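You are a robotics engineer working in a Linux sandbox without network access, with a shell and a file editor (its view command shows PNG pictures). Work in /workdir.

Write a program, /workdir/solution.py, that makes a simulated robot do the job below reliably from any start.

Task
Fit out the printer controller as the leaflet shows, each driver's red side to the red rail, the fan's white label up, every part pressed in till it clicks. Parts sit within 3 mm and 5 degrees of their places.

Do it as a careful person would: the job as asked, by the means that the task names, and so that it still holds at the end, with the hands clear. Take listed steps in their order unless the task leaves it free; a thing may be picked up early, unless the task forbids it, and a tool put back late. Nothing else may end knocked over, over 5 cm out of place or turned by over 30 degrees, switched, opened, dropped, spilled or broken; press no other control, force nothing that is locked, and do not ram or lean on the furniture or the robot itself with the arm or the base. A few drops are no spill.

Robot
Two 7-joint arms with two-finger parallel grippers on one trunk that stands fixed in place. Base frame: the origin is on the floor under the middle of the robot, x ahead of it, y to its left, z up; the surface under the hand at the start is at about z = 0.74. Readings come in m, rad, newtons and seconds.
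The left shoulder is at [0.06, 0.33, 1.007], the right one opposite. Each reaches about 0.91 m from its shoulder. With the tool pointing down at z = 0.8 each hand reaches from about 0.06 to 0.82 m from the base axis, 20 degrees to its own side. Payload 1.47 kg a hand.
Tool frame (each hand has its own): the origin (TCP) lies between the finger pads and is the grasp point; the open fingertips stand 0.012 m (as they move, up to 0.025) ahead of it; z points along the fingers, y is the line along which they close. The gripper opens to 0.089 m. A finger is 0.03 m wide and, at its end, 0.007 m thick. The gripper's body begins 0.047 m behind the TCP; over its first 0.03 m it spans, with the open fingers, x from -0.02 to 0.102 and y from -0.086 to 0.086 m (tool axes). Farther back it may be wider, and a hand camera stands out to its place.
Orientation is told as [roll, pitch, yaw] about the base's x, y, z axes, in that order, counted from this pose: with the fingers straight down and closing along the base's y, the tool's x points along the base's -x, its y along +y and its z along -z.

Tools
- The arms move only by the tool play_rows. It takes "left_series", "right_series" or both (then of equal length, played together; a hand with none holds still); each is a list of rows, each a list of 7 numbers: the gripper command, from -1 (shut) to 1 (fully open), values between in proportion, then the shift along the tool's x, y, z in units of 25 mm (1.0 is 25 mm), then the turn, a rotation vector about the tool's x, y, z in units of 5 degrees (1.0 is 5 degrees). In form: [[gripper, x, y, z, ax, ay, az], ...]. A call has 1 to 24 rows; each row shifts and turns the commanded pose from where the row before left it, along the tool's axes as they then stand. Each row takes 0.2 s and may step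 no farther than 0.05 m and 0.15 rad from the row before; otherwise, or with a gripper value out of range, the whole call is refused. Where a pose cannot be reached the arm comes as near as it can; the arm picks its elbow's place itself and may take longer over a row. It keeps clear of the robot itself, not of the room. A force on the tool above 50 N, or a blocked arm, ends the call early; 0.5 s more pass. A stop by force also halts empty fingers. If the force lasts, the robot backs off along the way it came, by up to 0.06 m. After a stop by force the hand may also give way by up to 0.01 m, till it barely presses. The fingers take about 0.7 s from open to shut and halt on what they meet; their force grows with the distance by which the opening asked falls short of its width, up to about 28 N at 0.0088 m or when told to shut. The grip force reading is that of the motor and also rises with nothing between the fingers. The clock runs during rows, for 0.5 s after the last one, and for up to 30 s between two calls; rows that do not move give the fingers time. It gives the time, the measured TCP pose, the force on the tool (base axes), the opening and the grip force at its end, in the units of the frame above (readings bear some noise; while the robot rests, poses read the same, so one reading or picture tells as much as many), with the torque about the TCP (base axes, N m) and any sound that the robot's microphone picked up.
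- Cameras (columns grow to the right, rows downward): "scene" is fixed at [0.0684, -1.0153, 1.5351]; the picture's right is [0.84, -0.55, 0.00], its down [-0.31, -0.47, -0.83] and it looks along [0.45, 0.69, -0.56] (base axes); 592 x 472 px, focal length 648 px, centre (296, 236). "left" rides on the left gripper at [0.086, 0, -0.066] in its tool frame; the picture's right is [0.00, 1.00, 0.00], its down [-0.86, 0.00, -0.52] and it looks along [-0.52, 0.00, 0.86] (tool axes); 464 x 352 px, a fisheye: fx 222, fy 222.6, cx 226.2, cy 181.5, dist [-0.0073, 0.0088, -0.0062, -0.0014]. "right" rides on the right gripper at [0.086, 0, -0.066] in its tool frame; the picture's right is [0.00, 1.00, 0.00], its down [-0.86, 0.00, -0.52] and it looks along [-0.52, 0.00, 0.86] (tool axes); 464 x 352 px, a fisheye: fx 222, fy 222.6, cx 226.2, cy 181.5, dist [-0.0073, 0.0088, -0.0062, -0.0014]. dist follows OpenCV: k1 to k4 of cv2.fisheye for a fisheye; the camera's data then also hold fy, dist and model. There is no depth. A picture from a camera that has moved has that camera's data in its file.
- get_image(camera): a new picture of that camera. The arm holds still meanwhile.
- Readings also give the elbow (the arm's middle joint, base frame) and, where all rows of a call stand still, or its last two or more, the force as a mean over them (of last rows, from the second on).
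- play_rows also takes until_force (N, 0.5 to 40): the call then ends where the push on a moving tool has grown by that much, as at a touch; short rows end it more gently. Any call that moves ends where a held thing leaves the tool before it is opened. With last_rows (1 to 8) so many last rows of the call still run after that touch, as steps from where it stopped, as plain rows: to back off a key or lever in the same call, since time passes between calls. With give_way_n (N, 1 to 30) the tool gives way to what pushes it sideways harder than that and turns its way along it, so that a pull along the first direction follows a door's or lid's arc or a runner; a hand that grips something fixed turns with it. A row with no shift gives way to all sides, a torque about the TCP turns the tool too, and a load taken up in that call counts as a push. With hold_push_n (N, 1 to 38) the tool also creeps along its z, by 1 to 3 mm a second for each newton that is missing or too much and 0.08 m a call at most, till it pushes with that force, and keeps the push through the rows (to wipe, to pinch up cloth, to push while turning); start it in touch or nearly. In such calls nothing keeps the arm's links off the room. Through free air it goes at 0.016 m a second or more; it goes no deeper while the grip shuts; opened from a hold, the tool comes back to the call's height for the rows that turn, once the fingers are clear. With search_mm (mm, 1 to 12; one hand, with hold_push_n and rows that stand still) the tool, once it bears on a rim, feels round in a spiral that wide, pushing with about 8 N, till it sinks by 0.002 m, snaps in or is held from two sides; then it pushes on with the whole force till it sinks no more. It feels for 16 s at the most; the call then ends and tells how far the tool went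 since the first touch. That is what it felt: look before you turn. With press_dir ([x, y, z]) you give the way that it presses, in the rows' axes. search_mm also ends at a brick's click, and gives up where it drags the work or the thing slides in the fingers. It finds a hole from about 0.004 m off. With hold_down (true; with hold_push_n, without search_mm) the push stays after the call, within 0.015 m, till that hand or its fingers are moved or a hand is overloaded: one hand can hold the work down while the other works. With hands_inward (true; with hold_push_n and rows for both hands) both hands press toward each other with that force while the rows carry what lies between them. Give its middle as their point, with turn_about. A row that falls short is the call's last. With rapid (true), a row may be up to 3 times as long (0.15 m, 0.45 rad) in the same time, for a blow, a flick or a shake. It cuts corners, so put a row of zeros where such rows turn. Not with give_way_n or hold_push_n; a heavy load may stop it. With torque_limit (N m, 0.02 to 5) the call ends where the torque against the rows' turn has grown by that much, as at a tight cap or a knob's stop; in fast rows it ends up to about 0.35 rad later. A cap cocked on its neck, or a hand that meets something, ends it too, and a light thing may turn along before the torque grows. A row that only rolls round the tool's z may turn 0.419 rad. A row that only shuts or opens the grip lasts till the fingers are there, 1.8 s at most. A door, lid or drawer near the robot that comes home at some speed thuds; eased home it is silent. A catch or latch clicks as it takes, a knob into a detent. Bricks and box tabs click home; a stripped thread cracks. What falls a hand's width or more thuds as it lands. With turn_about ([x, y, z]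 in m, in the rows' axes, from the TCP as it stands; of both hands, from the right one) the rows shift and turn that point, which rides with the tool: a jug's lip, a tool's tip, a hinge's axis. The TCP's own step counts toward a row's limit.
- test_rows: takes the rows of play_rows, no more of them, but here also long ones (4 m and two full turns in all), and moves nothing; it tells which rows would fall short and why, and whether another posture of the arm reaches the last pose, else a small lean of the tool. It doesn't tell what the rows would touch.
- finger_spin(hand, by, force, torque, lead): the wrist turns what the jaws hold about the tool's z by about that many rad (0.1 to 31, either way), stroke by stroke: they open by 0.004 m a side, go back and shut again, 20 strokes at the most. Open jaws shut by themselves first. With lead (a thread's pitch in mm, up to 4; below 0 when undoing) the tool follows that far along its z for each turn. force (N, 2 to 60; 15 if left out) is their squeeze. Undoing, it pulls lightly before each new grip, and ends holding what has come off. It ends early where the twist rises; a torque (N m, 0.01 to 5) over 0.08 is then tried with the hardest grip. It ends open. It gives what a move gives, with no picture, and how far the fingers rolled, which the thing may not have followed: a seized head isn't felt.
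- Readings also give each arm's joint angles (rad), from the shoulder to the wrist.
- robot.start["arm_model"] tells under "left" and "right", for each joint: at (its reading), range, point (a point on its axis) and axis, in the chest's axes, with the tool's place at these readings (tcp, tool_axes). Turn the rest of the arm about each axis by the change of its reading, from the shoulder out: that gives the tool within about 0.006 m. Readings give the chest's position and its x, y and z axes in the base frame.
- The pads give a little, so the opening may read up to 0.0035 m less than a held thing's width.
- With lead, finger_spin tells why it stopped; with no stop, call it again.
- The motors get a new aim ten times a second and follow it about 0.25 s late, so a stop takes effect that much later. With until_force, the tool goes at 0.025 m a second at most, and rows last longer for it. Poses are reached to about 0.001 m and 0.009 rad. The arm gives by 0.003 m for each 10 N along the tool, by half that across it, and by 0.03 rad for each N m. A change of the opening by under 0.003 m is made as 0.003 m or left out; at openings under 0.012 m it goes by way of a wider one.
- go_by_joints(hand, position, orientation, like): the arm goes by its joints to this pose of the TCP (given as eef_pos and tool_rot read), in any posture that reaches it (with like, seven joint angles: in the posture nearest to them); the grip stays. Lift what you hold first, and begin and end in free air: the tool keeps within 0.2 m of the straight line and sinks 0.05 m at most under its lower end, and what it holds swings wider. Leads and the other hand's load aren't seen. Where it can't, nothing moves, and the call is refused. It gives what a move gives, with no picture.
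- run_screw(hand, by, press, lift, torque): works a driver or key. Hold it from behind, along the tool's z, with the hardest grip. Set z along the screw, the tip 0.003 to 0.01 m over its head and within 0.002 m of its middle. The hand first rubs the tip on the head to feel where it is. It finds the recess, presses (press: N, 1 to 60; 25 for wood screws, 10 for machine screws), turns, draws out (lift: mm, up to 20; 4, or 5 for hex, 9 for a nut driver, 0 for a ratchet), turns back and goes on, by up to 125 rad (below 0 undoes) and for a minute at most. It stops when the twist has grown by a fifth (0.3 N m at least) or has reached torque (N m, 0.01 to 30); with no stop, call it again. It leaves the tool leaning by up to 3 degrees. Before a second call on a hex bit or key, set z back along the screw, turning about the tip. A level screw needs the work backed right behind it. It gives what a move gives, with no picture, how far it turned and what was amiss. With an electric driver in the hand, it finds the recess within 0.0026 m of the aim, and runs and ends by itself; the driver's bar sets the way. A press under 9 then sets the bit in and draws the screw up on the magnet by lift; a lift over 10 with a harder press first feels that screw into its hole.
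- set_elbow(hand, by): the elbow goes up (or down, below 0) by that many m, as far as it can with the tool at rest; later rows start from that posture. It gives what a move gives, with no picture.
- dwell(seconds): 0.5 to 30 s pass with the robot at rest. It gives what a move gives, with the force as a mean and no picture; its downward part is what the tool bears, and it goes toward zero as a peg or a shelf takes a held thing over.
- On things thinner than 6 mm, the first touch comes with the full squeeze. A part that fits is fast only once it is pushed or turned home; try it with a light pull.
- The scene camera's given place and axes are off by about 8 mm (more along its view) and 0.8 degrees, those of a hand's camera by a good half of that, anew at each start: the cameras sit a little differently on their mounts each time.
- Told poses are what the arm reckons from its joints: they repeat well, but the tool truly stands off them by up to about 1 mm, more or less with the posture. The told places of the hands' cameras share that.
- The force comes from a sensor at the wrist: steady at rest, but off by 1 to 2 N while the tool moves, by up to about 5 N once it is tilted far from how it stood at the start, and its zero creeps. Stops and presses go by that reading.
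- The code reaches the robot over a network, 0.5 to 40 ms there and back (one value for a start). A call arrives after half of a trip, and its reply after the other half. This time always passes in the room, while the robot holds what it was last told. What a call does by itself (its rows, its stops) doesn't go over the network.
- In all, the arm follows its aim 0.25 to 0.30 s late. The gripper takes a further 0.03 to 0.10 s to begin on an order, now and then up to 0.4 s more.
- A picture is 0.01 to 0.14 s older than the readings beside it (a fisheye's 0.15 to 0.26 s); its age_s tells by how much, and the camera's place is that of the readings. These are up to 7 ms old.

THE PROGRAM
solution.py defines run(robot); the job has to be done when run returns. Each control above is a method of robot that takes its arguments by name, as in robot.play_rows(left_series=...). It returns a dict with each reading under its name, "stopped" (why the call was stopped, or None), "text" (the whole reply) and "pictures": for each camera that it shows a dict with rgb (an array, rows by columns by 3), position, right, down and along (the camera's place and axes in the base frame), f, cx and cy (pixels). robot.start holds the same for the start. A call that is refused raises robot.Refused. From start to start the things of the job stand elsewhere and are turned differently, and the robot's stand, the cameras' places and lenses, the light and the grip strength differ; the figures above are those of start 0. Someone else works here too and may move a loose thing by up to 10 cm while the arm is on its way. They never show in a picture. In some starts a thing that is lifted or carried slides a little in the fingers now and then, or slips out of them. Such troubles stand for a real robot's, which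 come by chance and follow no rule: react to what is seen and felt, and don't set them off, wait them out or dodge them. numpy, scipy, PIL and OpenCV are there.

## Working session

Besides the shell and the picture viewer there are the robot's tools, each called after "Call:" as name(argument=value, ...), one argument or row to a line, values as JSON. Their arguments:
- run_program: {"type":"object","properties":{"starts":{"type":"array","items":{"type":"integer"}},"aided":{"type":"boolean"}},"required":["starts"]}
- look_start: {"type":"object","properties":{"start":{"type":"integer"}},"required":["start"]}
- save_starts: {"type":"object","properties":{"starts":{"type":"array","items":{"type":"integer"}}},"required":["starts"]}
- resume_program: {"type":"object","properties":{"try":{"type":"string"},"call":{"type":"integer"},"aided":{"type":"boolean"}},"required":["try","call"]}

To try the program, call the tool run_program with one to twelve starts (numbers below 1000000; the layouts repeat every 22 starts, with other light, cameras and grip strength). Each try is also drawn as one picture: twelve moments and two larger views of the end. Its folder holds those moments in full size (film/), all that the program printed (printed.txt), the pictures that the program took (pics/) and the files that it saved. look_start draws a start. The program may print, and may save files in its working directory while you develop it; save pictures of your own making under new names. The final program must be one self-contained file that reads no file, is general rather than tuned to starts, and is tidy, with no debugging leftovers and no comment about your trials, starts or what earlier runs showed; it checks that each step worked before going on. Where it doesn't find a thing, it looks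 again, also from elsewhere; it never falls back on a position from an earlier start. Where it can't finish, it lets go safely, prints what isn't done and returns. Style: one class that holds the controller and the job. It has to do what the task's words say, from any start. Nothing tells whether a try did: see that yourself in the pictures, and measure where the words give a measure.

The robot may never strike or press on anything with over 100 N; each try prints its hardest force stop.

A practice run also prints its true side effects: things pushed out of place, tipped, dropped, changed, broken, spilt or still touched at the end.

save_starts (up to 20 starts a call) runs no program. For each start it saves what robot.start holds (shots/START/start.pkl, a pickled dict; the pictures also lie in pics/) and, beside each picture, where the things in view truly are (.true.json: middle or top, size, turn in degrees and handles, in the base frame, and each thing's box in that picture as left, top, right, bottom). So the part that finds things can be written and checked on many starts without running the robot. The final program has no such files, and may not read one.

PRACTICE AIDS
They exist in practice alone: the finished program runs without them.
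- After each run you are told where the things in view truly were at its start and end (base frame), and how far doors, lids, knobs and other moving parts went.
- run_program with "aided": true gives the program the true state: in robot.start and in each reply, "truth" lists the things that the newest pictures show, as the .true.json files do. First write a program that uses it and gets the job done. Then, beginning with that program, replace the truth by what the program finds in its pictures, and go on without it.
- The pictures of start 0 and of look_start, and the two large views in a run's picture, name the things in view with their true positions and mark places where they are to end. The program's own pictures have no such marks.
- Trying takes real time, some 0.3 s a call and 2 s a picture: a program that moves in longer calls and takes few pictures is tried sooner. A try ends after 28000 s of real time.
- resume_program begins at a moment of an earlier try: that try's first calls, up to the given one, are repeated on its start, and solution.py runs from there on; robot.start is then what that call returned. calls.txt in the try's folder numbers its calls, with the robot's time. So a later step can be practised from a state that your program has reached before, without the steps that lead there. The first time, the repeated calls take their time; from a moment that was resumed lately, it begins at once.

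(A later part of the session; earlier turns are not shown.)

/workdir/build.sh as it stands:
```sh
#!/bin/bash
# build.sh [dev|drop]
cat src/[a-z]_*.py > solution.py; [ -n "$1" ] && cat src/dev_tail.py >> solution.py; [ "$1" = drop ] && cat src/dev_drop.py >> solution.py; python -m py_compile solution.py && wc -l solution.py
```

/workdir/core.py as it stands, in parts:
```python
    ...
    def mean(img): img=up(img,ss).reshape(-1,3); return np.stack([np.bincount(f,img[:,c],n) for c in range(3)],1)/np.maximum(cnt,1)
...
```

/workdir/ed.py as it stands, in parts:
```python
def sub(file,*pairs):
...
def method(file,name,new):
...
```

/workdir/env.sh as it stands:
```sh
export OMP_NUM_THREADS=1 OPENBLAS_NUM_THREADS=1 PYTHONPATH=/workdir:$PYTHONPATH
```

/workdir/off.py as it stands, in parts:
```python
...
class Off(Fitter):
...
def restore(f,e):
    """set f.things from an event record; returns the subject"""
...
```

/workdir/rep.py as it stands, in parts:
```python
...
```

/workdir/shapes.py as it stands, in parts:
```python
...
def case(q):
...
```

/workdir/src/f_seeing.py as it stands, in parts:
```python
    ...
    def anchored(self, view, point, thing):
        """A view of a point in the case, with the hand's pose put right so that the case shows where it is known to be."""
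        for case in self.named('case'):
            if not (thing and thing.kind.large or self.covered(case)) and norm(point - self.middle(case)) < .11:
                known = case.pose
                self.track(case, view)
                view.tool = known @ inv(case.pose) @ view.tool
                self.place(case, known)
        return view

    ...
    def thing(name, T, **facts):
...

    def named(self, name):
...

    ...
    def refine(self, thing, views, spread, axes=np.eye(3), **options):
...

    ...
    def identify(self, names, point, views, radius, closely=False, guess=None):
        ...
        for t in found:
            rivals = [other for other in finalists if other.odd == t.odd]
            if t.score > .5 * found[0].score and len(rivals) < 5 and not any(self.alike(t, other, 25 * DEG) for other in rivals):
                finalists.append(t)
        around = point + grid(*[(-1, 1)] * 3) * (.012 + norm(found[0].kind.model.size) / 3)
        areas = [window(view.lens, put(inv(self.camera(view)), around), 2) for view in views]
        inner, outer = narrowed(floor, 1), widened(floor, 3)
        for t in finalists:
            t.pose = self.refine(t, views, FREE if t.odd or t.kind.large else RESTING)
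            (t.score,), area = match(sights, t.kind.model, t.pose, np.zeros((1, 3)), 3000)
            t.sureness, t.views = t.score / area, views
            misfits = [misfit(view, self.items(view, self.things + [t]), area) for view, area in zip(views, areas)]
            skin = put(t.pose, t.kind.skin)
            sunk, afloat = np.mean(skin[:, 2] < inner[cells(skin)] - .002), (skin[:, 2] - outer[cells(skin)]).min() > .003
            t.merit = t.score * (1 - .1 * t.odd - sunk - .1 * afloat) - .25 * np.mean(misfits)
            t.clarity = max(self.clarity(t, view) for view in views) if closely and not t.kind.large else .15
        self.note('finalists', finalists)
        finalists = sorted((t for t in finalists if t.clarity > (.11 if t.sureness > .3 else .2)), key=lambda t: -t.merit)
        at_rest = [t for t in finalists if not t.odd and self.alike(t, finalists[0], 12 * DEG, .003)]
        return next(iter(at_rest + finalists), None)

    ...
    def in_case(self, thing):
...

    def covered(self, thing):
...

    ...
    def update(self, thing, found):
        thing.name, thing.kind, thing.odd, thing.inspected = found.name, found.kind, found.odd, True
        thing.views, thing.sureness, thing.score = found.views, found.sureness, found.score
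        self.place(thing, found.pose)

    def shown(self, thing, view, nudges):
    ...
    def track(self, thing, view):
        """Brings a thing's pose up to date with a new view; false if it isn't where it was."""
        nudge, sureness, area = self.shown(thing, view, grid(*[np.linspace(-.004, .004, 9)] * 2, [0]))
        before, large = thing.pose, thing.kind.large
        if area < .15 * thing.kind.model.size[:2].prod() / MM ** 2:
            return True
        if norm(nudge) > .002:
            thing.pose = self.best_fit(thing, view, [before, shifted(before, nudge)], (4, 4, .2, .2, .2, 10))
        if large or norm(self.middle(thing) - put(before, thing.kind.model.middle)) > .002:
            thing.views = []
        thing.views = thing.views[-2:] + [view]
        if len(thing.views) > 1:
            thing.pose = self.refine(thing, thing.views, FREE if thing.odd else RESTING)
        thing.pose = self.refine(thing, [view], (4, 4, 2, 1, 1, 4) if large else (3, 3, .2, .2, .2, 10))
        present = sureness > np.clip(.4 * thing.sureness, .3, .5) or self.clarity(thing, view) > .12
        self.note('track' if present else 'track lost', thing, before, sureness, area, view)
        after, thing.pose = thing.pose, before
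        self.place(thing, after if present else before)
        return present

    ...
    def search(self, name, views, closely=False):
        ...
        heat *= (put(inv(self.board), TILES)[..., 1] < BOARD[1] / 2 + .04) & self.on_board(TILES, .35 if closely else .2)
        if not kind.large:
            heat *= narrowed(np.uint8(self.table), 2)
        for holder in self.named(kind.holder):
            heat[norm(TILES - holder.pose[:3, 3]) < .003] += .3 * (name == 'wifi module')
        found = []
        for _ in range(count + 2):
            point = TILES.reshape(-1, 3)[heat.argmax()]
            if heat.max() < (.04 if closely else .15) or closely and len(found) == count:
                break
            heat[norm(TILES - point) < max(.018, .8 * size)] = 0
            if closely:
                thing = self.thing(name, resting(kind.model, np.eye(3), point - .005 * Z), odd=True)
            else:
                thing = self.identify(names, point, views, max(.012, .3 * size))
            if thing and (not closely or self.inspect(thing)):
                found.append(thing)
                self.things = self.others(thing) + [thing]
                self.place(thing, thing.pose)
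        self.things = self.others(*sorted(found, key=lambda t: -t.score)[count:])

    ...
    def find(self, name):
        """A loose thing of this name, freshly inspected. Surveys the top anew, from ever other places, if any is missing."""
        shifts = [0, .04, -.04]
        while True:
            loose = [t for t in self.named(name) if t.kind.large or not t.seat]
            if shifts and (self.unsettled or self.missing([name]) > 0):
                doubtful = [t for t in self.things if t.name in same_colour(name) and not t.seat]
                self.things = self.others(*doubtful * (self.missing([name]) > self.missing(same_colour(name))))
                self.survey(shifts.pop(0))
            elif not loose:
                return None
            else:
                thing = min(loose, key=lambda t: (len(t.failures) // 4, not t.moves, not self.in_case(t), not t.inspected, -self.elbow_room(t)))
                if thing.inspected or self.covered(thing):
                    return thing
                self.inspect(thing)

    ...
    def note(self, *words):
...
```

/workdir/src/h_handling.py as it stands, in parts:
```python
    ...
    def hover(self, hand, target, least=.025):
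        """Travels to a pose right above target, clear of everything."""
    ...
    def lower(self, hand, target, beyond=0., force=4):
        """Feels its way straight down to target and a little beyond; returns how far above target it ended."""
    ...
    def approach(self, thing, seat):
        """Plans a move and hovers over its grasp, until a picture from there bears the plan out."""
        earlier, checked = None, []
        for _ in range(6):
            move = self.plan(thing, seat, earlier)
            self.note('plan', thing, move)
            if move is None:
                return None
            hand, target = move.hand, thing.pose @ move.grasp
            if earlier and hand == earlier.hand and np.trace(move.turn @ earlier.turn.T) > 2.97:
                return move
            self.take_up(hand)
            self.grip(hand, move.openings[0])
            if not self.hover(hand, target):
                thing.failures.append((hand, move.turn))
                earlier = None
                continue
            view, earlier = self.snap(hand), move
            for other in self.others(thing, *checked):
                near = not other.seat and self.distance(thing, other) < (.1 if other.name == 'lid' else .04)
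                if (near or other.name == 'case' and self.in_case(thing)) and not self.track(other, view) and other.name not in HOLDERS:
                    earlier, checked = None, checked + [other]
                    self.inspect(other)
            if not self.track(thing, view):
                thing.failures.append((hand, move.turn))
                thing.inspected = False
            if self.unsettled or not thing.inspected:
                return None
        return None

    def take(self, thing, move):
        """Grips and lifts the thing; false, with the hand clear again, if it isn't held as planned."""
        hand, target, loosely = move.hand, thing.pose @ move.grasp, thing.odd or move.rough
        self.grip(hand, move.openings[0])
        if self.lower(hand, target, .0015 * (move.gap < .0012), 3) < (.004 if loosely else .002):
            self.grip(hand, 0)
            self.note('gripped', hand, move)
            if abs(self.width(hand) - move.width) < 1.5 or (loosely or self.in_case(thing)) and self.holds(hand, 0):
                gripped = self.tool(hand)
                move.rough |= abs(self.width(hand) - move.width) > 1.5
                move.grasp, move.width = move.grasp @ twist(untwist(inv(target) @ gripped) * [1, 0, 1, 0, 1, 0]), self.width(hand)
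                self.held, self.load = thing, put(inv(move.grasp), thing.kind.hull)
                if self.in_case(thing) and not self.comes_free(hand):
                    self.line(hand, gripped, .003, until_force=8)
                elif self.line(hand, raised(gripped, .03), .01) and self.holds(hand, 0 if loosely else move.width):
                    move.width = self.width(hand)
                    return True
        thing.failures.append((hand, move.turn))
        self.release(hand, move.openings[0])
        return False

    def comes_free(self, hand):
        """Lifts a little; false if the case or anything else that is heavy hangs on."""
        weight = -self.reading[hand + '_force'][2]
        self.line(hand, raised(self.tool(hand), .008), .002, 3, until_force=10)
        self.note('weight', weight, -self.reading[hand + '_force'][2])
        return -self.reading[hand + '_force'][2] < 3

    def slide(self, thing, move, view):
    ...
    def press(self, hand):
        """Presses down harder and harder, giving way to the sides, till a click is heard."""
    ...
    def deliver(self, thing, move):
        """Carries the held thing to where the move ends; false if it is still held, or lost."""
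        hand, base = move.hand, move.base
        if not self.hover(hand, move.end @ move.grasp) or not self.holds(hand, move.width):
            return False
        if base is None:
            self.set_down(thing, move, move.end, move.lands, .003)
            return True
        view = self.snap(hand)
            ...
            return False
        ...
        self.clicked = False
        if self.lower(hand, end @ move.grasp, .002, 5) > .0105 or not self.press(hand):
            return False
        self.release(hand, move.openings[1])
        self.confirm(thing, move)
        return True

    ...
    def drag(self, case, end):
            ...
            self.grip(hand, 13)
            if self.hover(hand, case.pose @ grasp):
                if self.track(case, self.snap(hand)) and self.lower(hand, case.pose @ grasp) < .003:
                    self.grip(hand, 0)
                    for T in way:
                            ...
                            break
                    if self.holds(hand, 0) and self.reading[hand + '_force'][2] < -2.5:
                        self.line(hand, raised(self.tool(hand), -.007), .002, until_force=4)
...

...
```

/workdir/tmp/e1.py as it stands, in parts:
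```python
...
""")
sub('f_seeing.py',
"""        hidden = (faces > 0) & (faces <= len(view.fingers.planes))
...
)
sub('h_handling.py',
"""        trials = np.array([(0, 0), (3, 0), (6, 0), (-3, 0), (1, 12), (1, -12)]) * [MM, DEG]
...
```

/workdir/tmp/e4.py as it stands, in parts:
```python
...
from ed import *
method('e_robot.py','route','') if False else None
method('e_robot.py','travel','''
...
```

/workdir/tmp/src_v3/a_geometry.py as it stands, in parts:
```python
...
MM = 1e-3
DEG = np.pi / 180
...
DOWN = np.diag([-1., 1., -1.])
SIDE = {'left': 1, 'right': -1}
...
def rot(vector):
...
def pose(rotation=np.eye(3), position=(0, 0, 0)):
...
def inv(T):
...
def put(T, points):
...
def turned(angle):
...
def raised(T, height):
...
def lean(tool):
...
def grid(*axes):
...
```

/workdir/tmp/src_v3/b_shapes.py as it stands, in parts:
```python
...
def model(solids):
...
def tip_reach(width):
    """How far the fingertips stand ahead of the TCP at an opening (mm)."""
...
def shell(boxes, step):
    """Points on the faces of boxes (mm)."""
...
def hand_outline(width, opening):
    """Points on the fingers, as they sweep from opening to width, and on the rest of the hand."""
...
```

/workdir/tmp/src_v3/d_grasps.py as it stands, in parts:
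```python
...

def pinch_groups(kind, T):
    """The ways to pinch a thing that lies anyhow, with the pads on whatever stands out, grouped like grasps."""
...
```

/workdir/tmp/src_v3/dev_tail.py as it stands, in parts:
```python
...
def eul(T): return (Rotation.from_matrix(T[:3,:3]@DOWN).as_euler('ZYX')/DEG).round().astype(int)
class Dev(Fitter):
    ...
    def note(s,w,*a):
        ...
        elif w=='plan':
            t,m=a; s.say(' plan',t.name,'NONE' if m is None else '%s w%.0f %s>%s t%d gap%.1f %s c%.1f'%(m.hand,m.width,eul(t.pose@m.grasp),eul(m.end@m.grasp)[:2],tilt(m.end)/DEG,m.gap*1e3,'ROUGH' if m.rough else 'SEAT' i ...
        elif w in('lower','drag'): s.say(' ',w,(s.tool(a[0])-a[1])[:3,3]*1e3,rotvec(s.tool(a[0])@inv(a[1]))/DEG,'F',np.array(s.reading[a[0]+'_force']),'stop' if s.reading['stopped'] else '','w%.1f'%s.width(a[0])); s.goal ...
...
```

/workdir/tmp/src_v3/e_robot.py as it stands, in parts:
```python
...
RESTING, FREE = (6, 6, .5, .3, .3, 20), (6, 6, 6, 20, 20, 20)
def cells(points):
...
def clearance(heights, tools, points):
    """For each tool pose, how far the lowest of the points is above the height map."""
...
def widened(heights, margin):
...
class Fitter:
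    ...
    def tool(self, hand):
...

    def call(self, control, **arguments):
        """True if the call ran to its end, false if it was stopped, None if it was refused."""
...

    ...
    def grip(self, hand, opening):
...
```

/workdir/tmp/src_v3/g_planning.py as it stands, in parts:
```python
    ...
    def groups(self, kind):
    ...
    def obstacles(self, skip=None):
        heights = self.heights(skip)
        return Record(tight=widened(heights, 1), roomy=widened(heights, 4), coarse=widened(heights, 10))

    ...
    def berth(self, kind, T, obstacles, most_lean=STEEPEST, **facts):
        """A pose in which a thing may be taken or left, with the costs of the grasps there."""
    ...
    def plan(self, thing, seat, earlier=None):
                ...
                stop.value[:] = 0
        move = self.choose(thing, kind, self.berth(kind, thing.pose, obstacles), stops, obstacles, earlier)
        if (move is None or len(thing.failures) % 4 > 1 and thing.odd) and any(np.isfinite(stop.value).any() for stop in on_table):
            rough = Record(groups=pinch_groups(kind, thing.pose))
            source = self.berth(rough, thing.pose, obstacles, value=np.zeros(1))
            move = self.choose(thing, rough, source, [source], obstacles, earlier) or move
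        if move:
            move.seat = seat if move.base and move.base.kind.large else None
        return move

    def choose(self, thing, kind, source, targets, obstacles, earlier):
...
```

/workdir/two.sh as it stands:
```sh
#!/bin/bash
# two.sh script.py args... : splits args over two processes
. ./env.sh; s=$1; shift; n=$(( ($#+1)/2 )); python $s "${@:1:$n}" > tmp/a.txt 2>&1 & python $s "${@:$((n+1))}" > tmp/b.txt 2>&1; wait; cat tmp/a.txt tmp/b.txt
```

View /workdir/tmp/show.png

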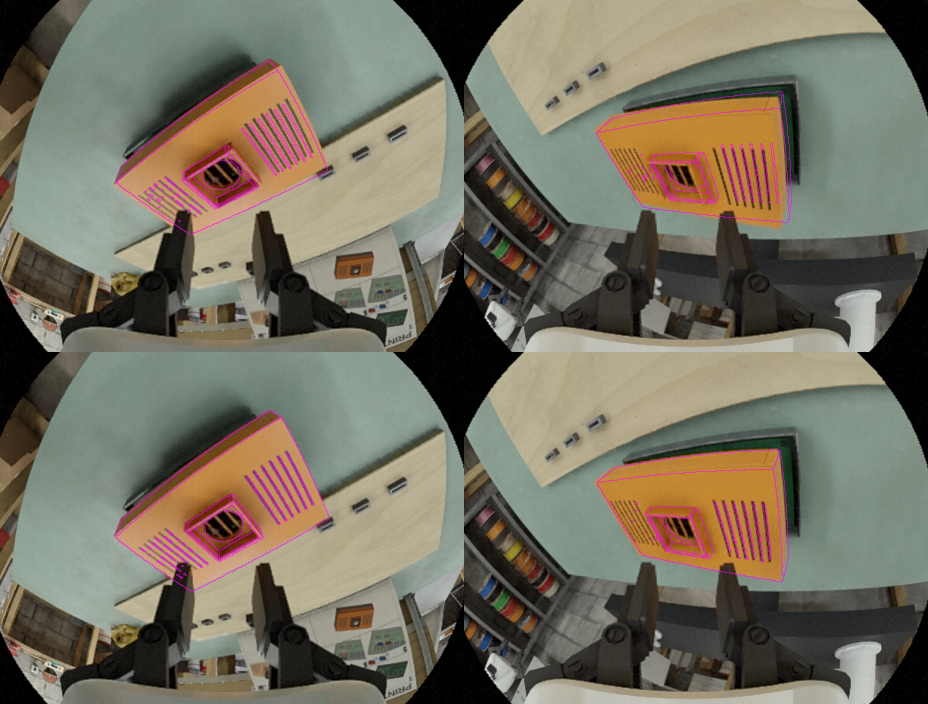

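```bash
cd /workdir; . ./env.sh; grep -h -B3 "press 10" runs/019_start154/log.txt runs/019_start172/log.txt | grep lower | tail -3 | cut -c1-120; grep -h -A12 "plan lid" runs/0[1][469]*/log.txt | grep -E "lower" | head -8 | cut -c1-120; cat > tmp/e2.py <<'EOF'
from ed import *
s=open('src/d_grasps.py').read()
s=s[:s.index('def pinch_groups')]+'''PAD_EDGE = np.r_[grid(np.linspace(-15, 15, 16), [0]), grid([-15, 15], np.arange(-2, -25, -2.5))]
RIB_EDGE = np.r_[grid(np.linspace(-7.6, 7.6, 7), [-12]), grid([-7.6, 7.6], [-15, -18, -21, -24])]


def rate_pinches(trials, points, middle, maps):
    """Rates pinches (yaw, pitch, shift along and across the pads, opening, gap shut to) of points round a middle (mm),
    with the fingers as low as each height map allows. Gives the ratings, and the tool poses and widths on the first map."""
    yaw, pitch, along, across, opening, shut = trials.T
    turns, outline = np.float32(rot(np.outer(yaw * DEG, Z)) @ rot(np.outer(pitch * DEG, Y)) @ DOWN), []
    for edge, sweep in ((PAD_EDGE, np.linspace(shut / 2, opening / 2 + 7, 6, axis=1)), (RIB_EDGE, opening[:, None] / 2 + [10, 14])):
        edges = np.broadcast_arrays(edge[:, 0], np.c_[sweep, -sweep][..., None], edge[:, 1])
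        outline.append(np.stack(edges, -1).reshape(len(trials), -1, 3))
    tips, rating = np.c_[along, across, 0 * along][:, None], 0
    world = middle + np.float32(np.hstack(outline) + tips) @ turns.transpose(0, 2, 1) * MM
    for heights in maps[::-1]:
        lift = np.maximum((heights[cells(world)] - world[..., 2]).max(1) / MM + .2, -8)
        x, y, z = (points @ turns - tips - lift[:, None, None] * turns[:, 2:]).transpose(2, 0, 1)
        depth = np.clip(np.minimum(15 - abs(x), -z - .5), -1, 4)
        sides = [np.where(depth > .5, s * y, -99).max(1) for s in (1, -1)]
        width = np.maximum(sum(sides), 0)
        bite = np.min([np.where(s * y > (side - 2 - .1 * width)[:, None], depth, 0).max(1) for s, side in zip((1, -1), sides)], 0)
        slack = opening / 2 - np.where(depth > -1, abs(y), 0).max(1)
        rating += (bite + 4 * np.maximum(depth, 0).mean(1) ** .5 - 2 * np.maximum(2 - slack, 0) - np.maximum(shut + 1.5 - width, 0)
                   - .08 * width - .02 * opening - (pitch / 50) ** 2) / len(maps)
    offsets = (turns @ np.c_[along, across, -tip_reach(width)][..., None])[..., 0] + np.outer(lift, Z)
    return rating, pose(turns, middle + offsets * MM), width


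def pinches(shape, T, maps, seed):
    """Good ways to pinch a shape that lies anyhow, by random search: their ratings, tool poses, widths and openings."""
    random, middle, count = np.random.default_rng(seed), put(T, shape.middle), 9000
    points = shell(shape.corners[:, [0, 7]].transpose(0, 2, 1) / MM, max(2, shape.size[0] / MM / 12))
    points = np.float32((put(T, points) - middle) / MM)
    yaw, across = random.uniform(0, 180, count), random.normal(0, 2, count)
    extents = points[:, :2] @ [-np.sin(yaw * DEG), np.cos(yaw * DEG)]
    widths = np.ptp(extents, axis=0)
    trials = np.c_[yaw, random.uniform(-55, 55, count), random.uniform(-18, 18, count), extents.max(0) - widths / 2 + across,
                   widths + 4 + 2 * abs(across), widths * random.uniform(.3, .9, count)]
    for stage in range(10):
        flat = trials.reshape(-1, 6)
        ratings = np.hstack([rate_pinches(some, points, middle, maps)[0] for some in np.array_split(flat, len(flat) // 400)])
        best = trials[np.arange(80), ratings.reshape(80, -1).argmax(1)] if stage else trials[np.argsort(-ratings)[:80]]
        trials = best[:, None] + random.normal(0, 1, (80, 20, 6)) * [4, 5, 2, 1, 1.2, 1.5] * .8 ** stage * (np.arange(20) > 0)[:, None]
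        trials = np.clip(trials, [-360, -58, -99, -99, 12.5, 0], [360, 58, 99, 99, 88, 88])
    return (*rate_pinches(best, points, middle, maps), best[:, 4])
'''
open('src/d_grasps.py','w').write(s)
sub('g_planning.py',
"""        move = self.choose(thing, kind, self.berth(kind, thing.pose, obstacles), stops, obstacles, earlier)
        if (move is None or len(thing.failures) % 4 > 1 and thing.odd) and any(np.isfinite(stop.value).any() for stop in on_table):
            rough = Record(groups=pinch_groups(kind, thing.pose))
            source = self.berth(rough, thing.pose, obstacles, value=np.zeros(1))
            move = self.choose(thing, rough, source, [source], obstacles, earlier) or move
        if move:
            move.seat = seat if move.base and move.base.kind.large else None
        return move
""","""        gap = clearance(self.floor, thing.pose[None], kind.skin)[0]
        source = self.berth(kind, raised(thing.pose, -gap * (abs(gap) < .0015)), obstacles)
        move = self.choose(thing, source, stops, obstacles, earlier)
        if move:
            move.seat = seat if move.base and move.base.kind.large else None
        stubborn = move is None or len(thing.failures) % 4 > 1 and (thing.odd or self.in_case(thing))
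        if stubborn and not kind.large and any(np.isfinite(stop.value).any() for stop in on_table):
            return self.pinch(thing, obstacles, earlier) or move
        return move

    def bias(self, thing, hand, turn, earlier):
        \"\"\"What a grasp costs more for being like those that have failed, or less for being like the earlier plan's.\"\"\"
        failed = sum(hand == other and np.trace(turn @ past.T) > 2.9 for other, past in thing.failures)
        kept = earlier is not None and hand == earlier.hand and np.trace(turn @ earlier.turn.T) > 2.97
        return 1.5 * failed - kept + .2 * (hand in self.parked)
""",
"""        return Record(tight=widened(heights, 1), roomy""","""        return Record(bare=heights, tight=widened(heights, 1), roomy""")
method('g_planning.py','choose','''
    def choose(self, thing, source, targets, obstacles, earlier):
        """The cheapest move from the source to one of the targets."""
        kind, options = thing.kind, []
        for total, target, number, costs, arrival in self.moves(kind, source, targets):
            turn = thing.pose[:3, :3] @ kind.groups[number].turn
            for index, hand in enumerate(SIDE):
                cost = total[index, 0] + self.bias(thing, hand, turn, earlier)
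                options.append((cost, hand, target, kind.groups[number], costs.argmin(), arrival[index].argmin(), turn))
        for cost, hand, target, group, place, which, turn in sorted(options, key=lambda option: option[0])[:40]:
            grasp, end = pose(group.turn, group.places[place]), target.poses[which]
            tools = np.array([source.poses[0], end]) @ grasp
            fingers, body = hand_outline(group.width, group.opening)
            if (np.isfinite(cost + self.effort(tools)[list(SIDE).index(hand)].sum())
                    and clearance(obstacles.coarse, tools, body).min() > .003):
                wide = clearance(obstacles.tight, tools, hand_outline(group.width, group.opening + 6)[0]) > -.0001
                return Record(hand=hand, grasp=grasp, turn=turn, width=group.width, openings=group.opening + 5 * wide, cost=cost,
                              gap=clearance(obstacles.tight, tools[:1], fingers)[0], rough=False, start=thing.pose, end=end,
                              lands=(target.lands or target).poses[which], base=target.base,
                              within=None if target.base is None else inv(target.base.pose) @ end)
        return None

    def pinch(self, thing, obstacles, earlier):
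        """A move that only lifts a thing, by whatever stands out. A poor hold is taken once all else has been tried."""
        found = pinches(thing.kind.model, thing.pose, (obstacles.bare, obstacles.tight), len(thing.failures))
        options = [(rating, tool @ turned(flip), width, opening) for rating, tool, width, opening in zip(*found) for flip in (0, np.pi)
                   if width > 0 and rating > (-3 if len(thing.failures) > 3 else .5)]
        moves = []
        for (rating, tool, width, opening), *efforts in zip(options, *self.effort(np.array([o[1] for o in options])) if options else ()):
            if clearance(obstacles.roomy, tool[None], hand_outline(round(width), round(opening))[1])[0] > .002:
                moves += [Record(hand=hand, grasp=inv(thing.pose) @ tool, turn=tool[:3, :3], width=width, openings=[opening] * 2, gap=0,
                                 cost=effort - rating + self.bias(thing, hand, tool[:3, :3], earlier), rough=True, start=thing.pose)
                          for hand, effort in zip(SIDE, efforts) if np.isfinite(effort)]
        return min(moves, key=lambda move: move.cost, default=None)
''')
sub('f_seeing.py',
"""            t.pose = self.refine(t, views, FREE if t.odd or t.kind.large else RESTING)
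""","""            if t.kind.large:
                t.pose = self.refine(t, views, FREE, blurs=(6, 6, 4, 4, 3))
            t.pose = self.refine(t, views, FREE if t.odd or t.kind.large else RESTING)
""",
"if closely and not t.kind.large else .15","if closely and not t.kind.large else .3",
"""        thing.views, thing.sureness, thing.score = found.views, found.sureness, found.score
        self.place(thing, found.pose)
""","""        thing.views, thing.sureness, thing.score, thing.clarity = found.views, found.sureness, found.score, found.clarity
        self.place(thing, found.pose)
        thing.odd |= thing.name == 'lid' and not thing.seat and self.in_case(thing)
""",
"""                if thing.inspected or self.covered(thing):
                    return thing
""","""                thing.inspected &= not self.covered(thing)
                if thing.inspected or self.covered(thing):
                    return thing
""",
"if area < .15 * thing.kind.model.size[:2].prod() / MM ** 2:","if area < .15 * thing.kind.model.size[:2].prod() / MM ** 2 or self.covered(thing):",
"if not (thing and thing.kind.large or self.covered(case)) and norm","if not (thing and thing.kind.large) and norm",
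"closely and len(found) == count:","closely and sum(t.clarity > .25 for t in found) == count:",
"sorted(found, key=lambda t: -t.score)[count:]","sorted(found, key=lambda t: -t.score * t.clarity)[count:]",
)
sub('h_handling.py',
"""        if self.lower(hand, end @ move.grasp, .002, 5) > .0105 or not self.press(hand):
            return False
""","""        if self.lower(hand, end @ move.grasp, .002, 5) > .0105 or not self.press(hand):
            base.inspected = False
            return False
""")
sub('dev_tail.py',"""'NONE' if m is None else '%s w""","""'NONE' if m is None else '%s w%.0f/%.0f %s ROUGH c%.1f'%(m.hand,m.width,m.openings[0],eul(t.pose@m.grasp),m.cost) if m.rough else '%s w""")
EOF
python tmp/e2.py; cat > tpi.py <<'EOF'
from off import *
CASES=((154,185),(155,135),(155,190),(156,180),(157,160),(160,125),(162,165),(163,185),(164,180),(166,156),(168,168),(165,272))
for n,pic in CASES:
    f=Off('runs/019_start%d/log.pkl'%n); f.note=lambda *a:None
    e=[e for e in f.D['ev'] if e[0]=='plan' and e[2]>=pic][0]; t=restore(f,e); c=f.named('case')[0]; t0=time.time(); o=f.obstacles(t)
    r=pinches(t.kind.model,t.pose,(o.bare,o.tight),0); t1=time.time()-t0; out=[]
    for k in (0,4):
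        t.failures=[(None,np.eye(3))]*k; m=f.pinch(t,o,None); out.append(m and '%s w%.0f/%.0f c%.1f lean%d'%(m.hand,m.width,m.openings[0],m.cost,lean(m.turn)/DEG))
    print(n,t.name,'%.1fs'%t1,'best %.1f'%r[0].max(),out)
EOF
python tpi.py
```

```text
[1735/270]   lower [-0.7 -0.1  4.9] [-0.3 -0.2  0. ] F [ 2.2 -1.4 -2.1] stop w5.3
[1979/318]   lower [ 1.  -0.  10.3] [-0.  -0.1 -0.1] F [-1.8 -1.  -0.1] stop w39.9
[2237/345]   lower [ 0.7 -0.6  1.3] [0.  0.4 0.2] F [-2.1 -1.5 -0.5] stop w39.9
[796/110]   lower [ 0.3 -0.  -0. ] [-0.1  0.2 -0.1] F [0.1 0.  0. ]  w56.0
[805/111]   lower [-0.5 -0.4  1.2] [ 0.1  0.2 -0. ] F [-0.3  0.3  0.4] stop w46.8
[435/66]   lower [-0.2  0.4  0.3] [-0.2 -0.2 -0.2] F [0.3 0.3 0. ]  w55.9
[1754/274]   lower [ 0.6  0.9 -0.5] [ 0.1  0.2 -0.2] F [ 2.4 -0.8 -1.8]  w56.1
[1762/274]   lower [-0.4 -0.1 -0.6] [0.4 0.5 0.2] F [ 2.  -0.3 -2.8] stop w46.9
[1775/276]   lower [-0.1  0.1 -0.1] [-0.1  0.   0.1] F [ 2.1 -0.4 -1.5]  w56.1
154 wifi module 1.9s best 3.7 ['right w28/34 c-3.6 lean11', 'right w28/33 c-3.5 lean13']
155 red fuse 1.2s best 3.9 ['left w13/25 c-3.7 lean9', 'left w15/28 c-3.7 lean14']
155 blue fuse 1.1s best 4.7 ['left w19/25 c-3.6 lean7', 'left w19/24 c-3.3 lean12']
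156 blue fuse 1.2s best -0.4 [None, 'right w17/28 c0.3 lean28']
157 red fuse 1.2s best 2.0 ['left w19/32 c-1.8 lean41', 'right w19/36 c-5.1 lean23']
160 red fuse 1.1s best 1.8 ['right w21/27 c-1.8 lean17', 'right w21/26 c-1.8 lean17']
162 blue fuse 1.2s best 0.5 [None, 'right w21/30 c-0.3 lean29']
163 wifi module 1.6s best -3.0 [None, None]
164 blue fuse 1.2s best 1.0 ['left w19/25 c-0.9 lean16', 'right w19/26 c-0.8 lean15']
166 red fuse 1.1s best 1.6 ['right w13/24 c-1.5 lean17', 'right w13/24 c-1.5 lean17']
168 blue fuse 1.2s best -1.7 [None, 'right w20/29 c0.3 lean15']
165 blue fuse 1.1s best -2.9 [None, None]
```

```bash
cd /workdir; . ./env.sh; cat > tmp/e3.py <<'EOF'
from ed import *
sub('d_grasps.py',
"np.linspace(shut / 2, opening / 2 + 7, 6, axis=1)","np.linspace(shut / 2, opening / 2 + 7, 10, axis=1)",
"""        rating += (bite + 4 * np.maximum(depth, 0).mean(1) ** .5 - 2 * np.maximum(2 - slack, 0) - np.maximum(shut + 1.5 - width, 0)
                   - .08 * width - .02 * opening - (pitch / 50) ** 2) / len(maps)
""","""        unswept = np.maximum(shut / 2 + .7 - np.maximum(np.minimum(*sides), 0), 0)
        rating += (bite + 4 * np.maximum(depth, 0).mean(1) ** .5 - 2 * np.maximum(2 - slack, 0) - 2 * unswept
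                   - .08 * width - .02 * opening - (pitch / 50) ** 2) / len(maps)
""")
sub('e_robot.py',"""    def call(self, control""","""    def weight(self, hand):
        return -self.reading[hand + '_force'][2]

    def call(self, control""")
sub('h_handling.py',
"""        self.grip(hand, move.openings[0])
        if self.lower(hand, target, .0015""","""        self.grip(hand, move.openings[0])
        tare = self.weight(hand)
        if self.lower(hand, target, .0015""",
"not self.comes_free(hand):","not self.comes_free(hand, tare):",
'''    def comes_free(self, hand):
        """Lifts a little; false if the case or anything else that is heavy hangs on."""
        weight = -self.reading[hand + '_force'][2]
''','''    def comes_free(self, hand, tare):
        """Lifts a little; false if the case or anything else that is heavy hangs on."""
''',
"""        self.note('weight', weight, -self.reading[hand + '_force'][2])
        return -self.reading[hand + '_force'][2] < 3
""","""        self.note('weight', tare, self.weight(hand))
        return self.weight(hand) - tare < 2.5
""",
"""            if self.hover(hand, case.pose @ grasp):
                if self.track""","""            if self.hover(hand, case.pose @ grasp):
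                tare = self.weight(hand)
                if self.track""",
"self.reading[hand + '_force'][2] < -2.5","self.weight(hand) - tare > 2.5")
EOF
python tmp/e3.py; python tpi.py; grep -h WEIGHT runs/019*/log.txt | awk '{printf "%.1f ", $4}'
```

```text
154 wifi module 2.5s best 3.4 ['right w28/34 c-3.3 lean13', 'right w28/34 c-3.4 lean12']
155 red fuse 1.6s best 3.9 ['left w15/25 c-3.7 lean13', 'left w13/26 c-3.7 lean9']
155 blue fuse 1.6s best 4.7 ['left w20/26 c-3.4 lean12', 'left w19/24 c-3.3 lean11']
156 blue fuse 1.7s best -0.6 [None, 'right w12/33 c1.5 lean19']
157 red fuse 1.6s best 0.4 [None, 'right w9/25 c-0.2 lean0']
160 red fuse 1.7s best 1.8 ['right w20/25 c-1.8 lean15', 'right w20/26 c-1.8 lean17']
162 blue fuse 1.6s best 0.0 [None, 'right w21/28 c-0.2 lean27']
163 wifi module 2.1s best -2.9 [None, None]
164 blue fuse 1.8s best 0.9 ['left w19/26 c-0.8 lean16', 'right w19/26 c-0.8 lean15']
166 red fuse 1.8s best 1.5 ['right w13/24 c-1.4 lean17', 'right w13/25 c-1.5 lean17']
168 blue fuse 1.7s best -2.0 [None, 'right w20/30 c2.2 lean19']
165 blue fuse 1.6s best -2.8 [None, None]
0.2 0.2 -1.0 -0.5 0.2 0.3 0.9 1.1 0.5 0.6 0.8 0.5 -0.4 3.8 4.0 5.3 5.5 4.8 -0.6 0.3 -0.4 0.1 -0.3 0.9 1.6 -0.2 -0.2 -0.6 -0.6 0.6 -0.5 -0.2 0.2 -0.8 0.4 -0.0 -0.2 0.2 0.2 0.2 0.9 -1.1 0.6 7.1 0.7 -2.2 -0.5 -0.8 0.3 -0.1 -0.3 1.1 -0.2 -0.0 0.7 0.2 0.1 1.1 0.7 
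```

```bash
cd /workdir; . ./env.sh; rm -rf tmp/mock_start*; ./build.sh dev; timeout 560 ./two.sh mock.py 0 7:.12 | tail; python rep.py m; cat tmp/mock_start*/trace.txt
```

```text
1824 solution.py
mock_start0 L0 fitted 13 grips:27 over:2 case:1 | calls 921 pics 125 cpu 204 clock 0.0 MB 338 real 205 | 
mock_start7 L7 fitted 13 grips:28 drop:1 aside:1 over:1 tfail:1 stop:1 | calls 858 pics 118 cpu 211 clock 0.0 MB 342 real 211 | cat: 'tmp/mock_start*/trace.txt': No such file or directory
```

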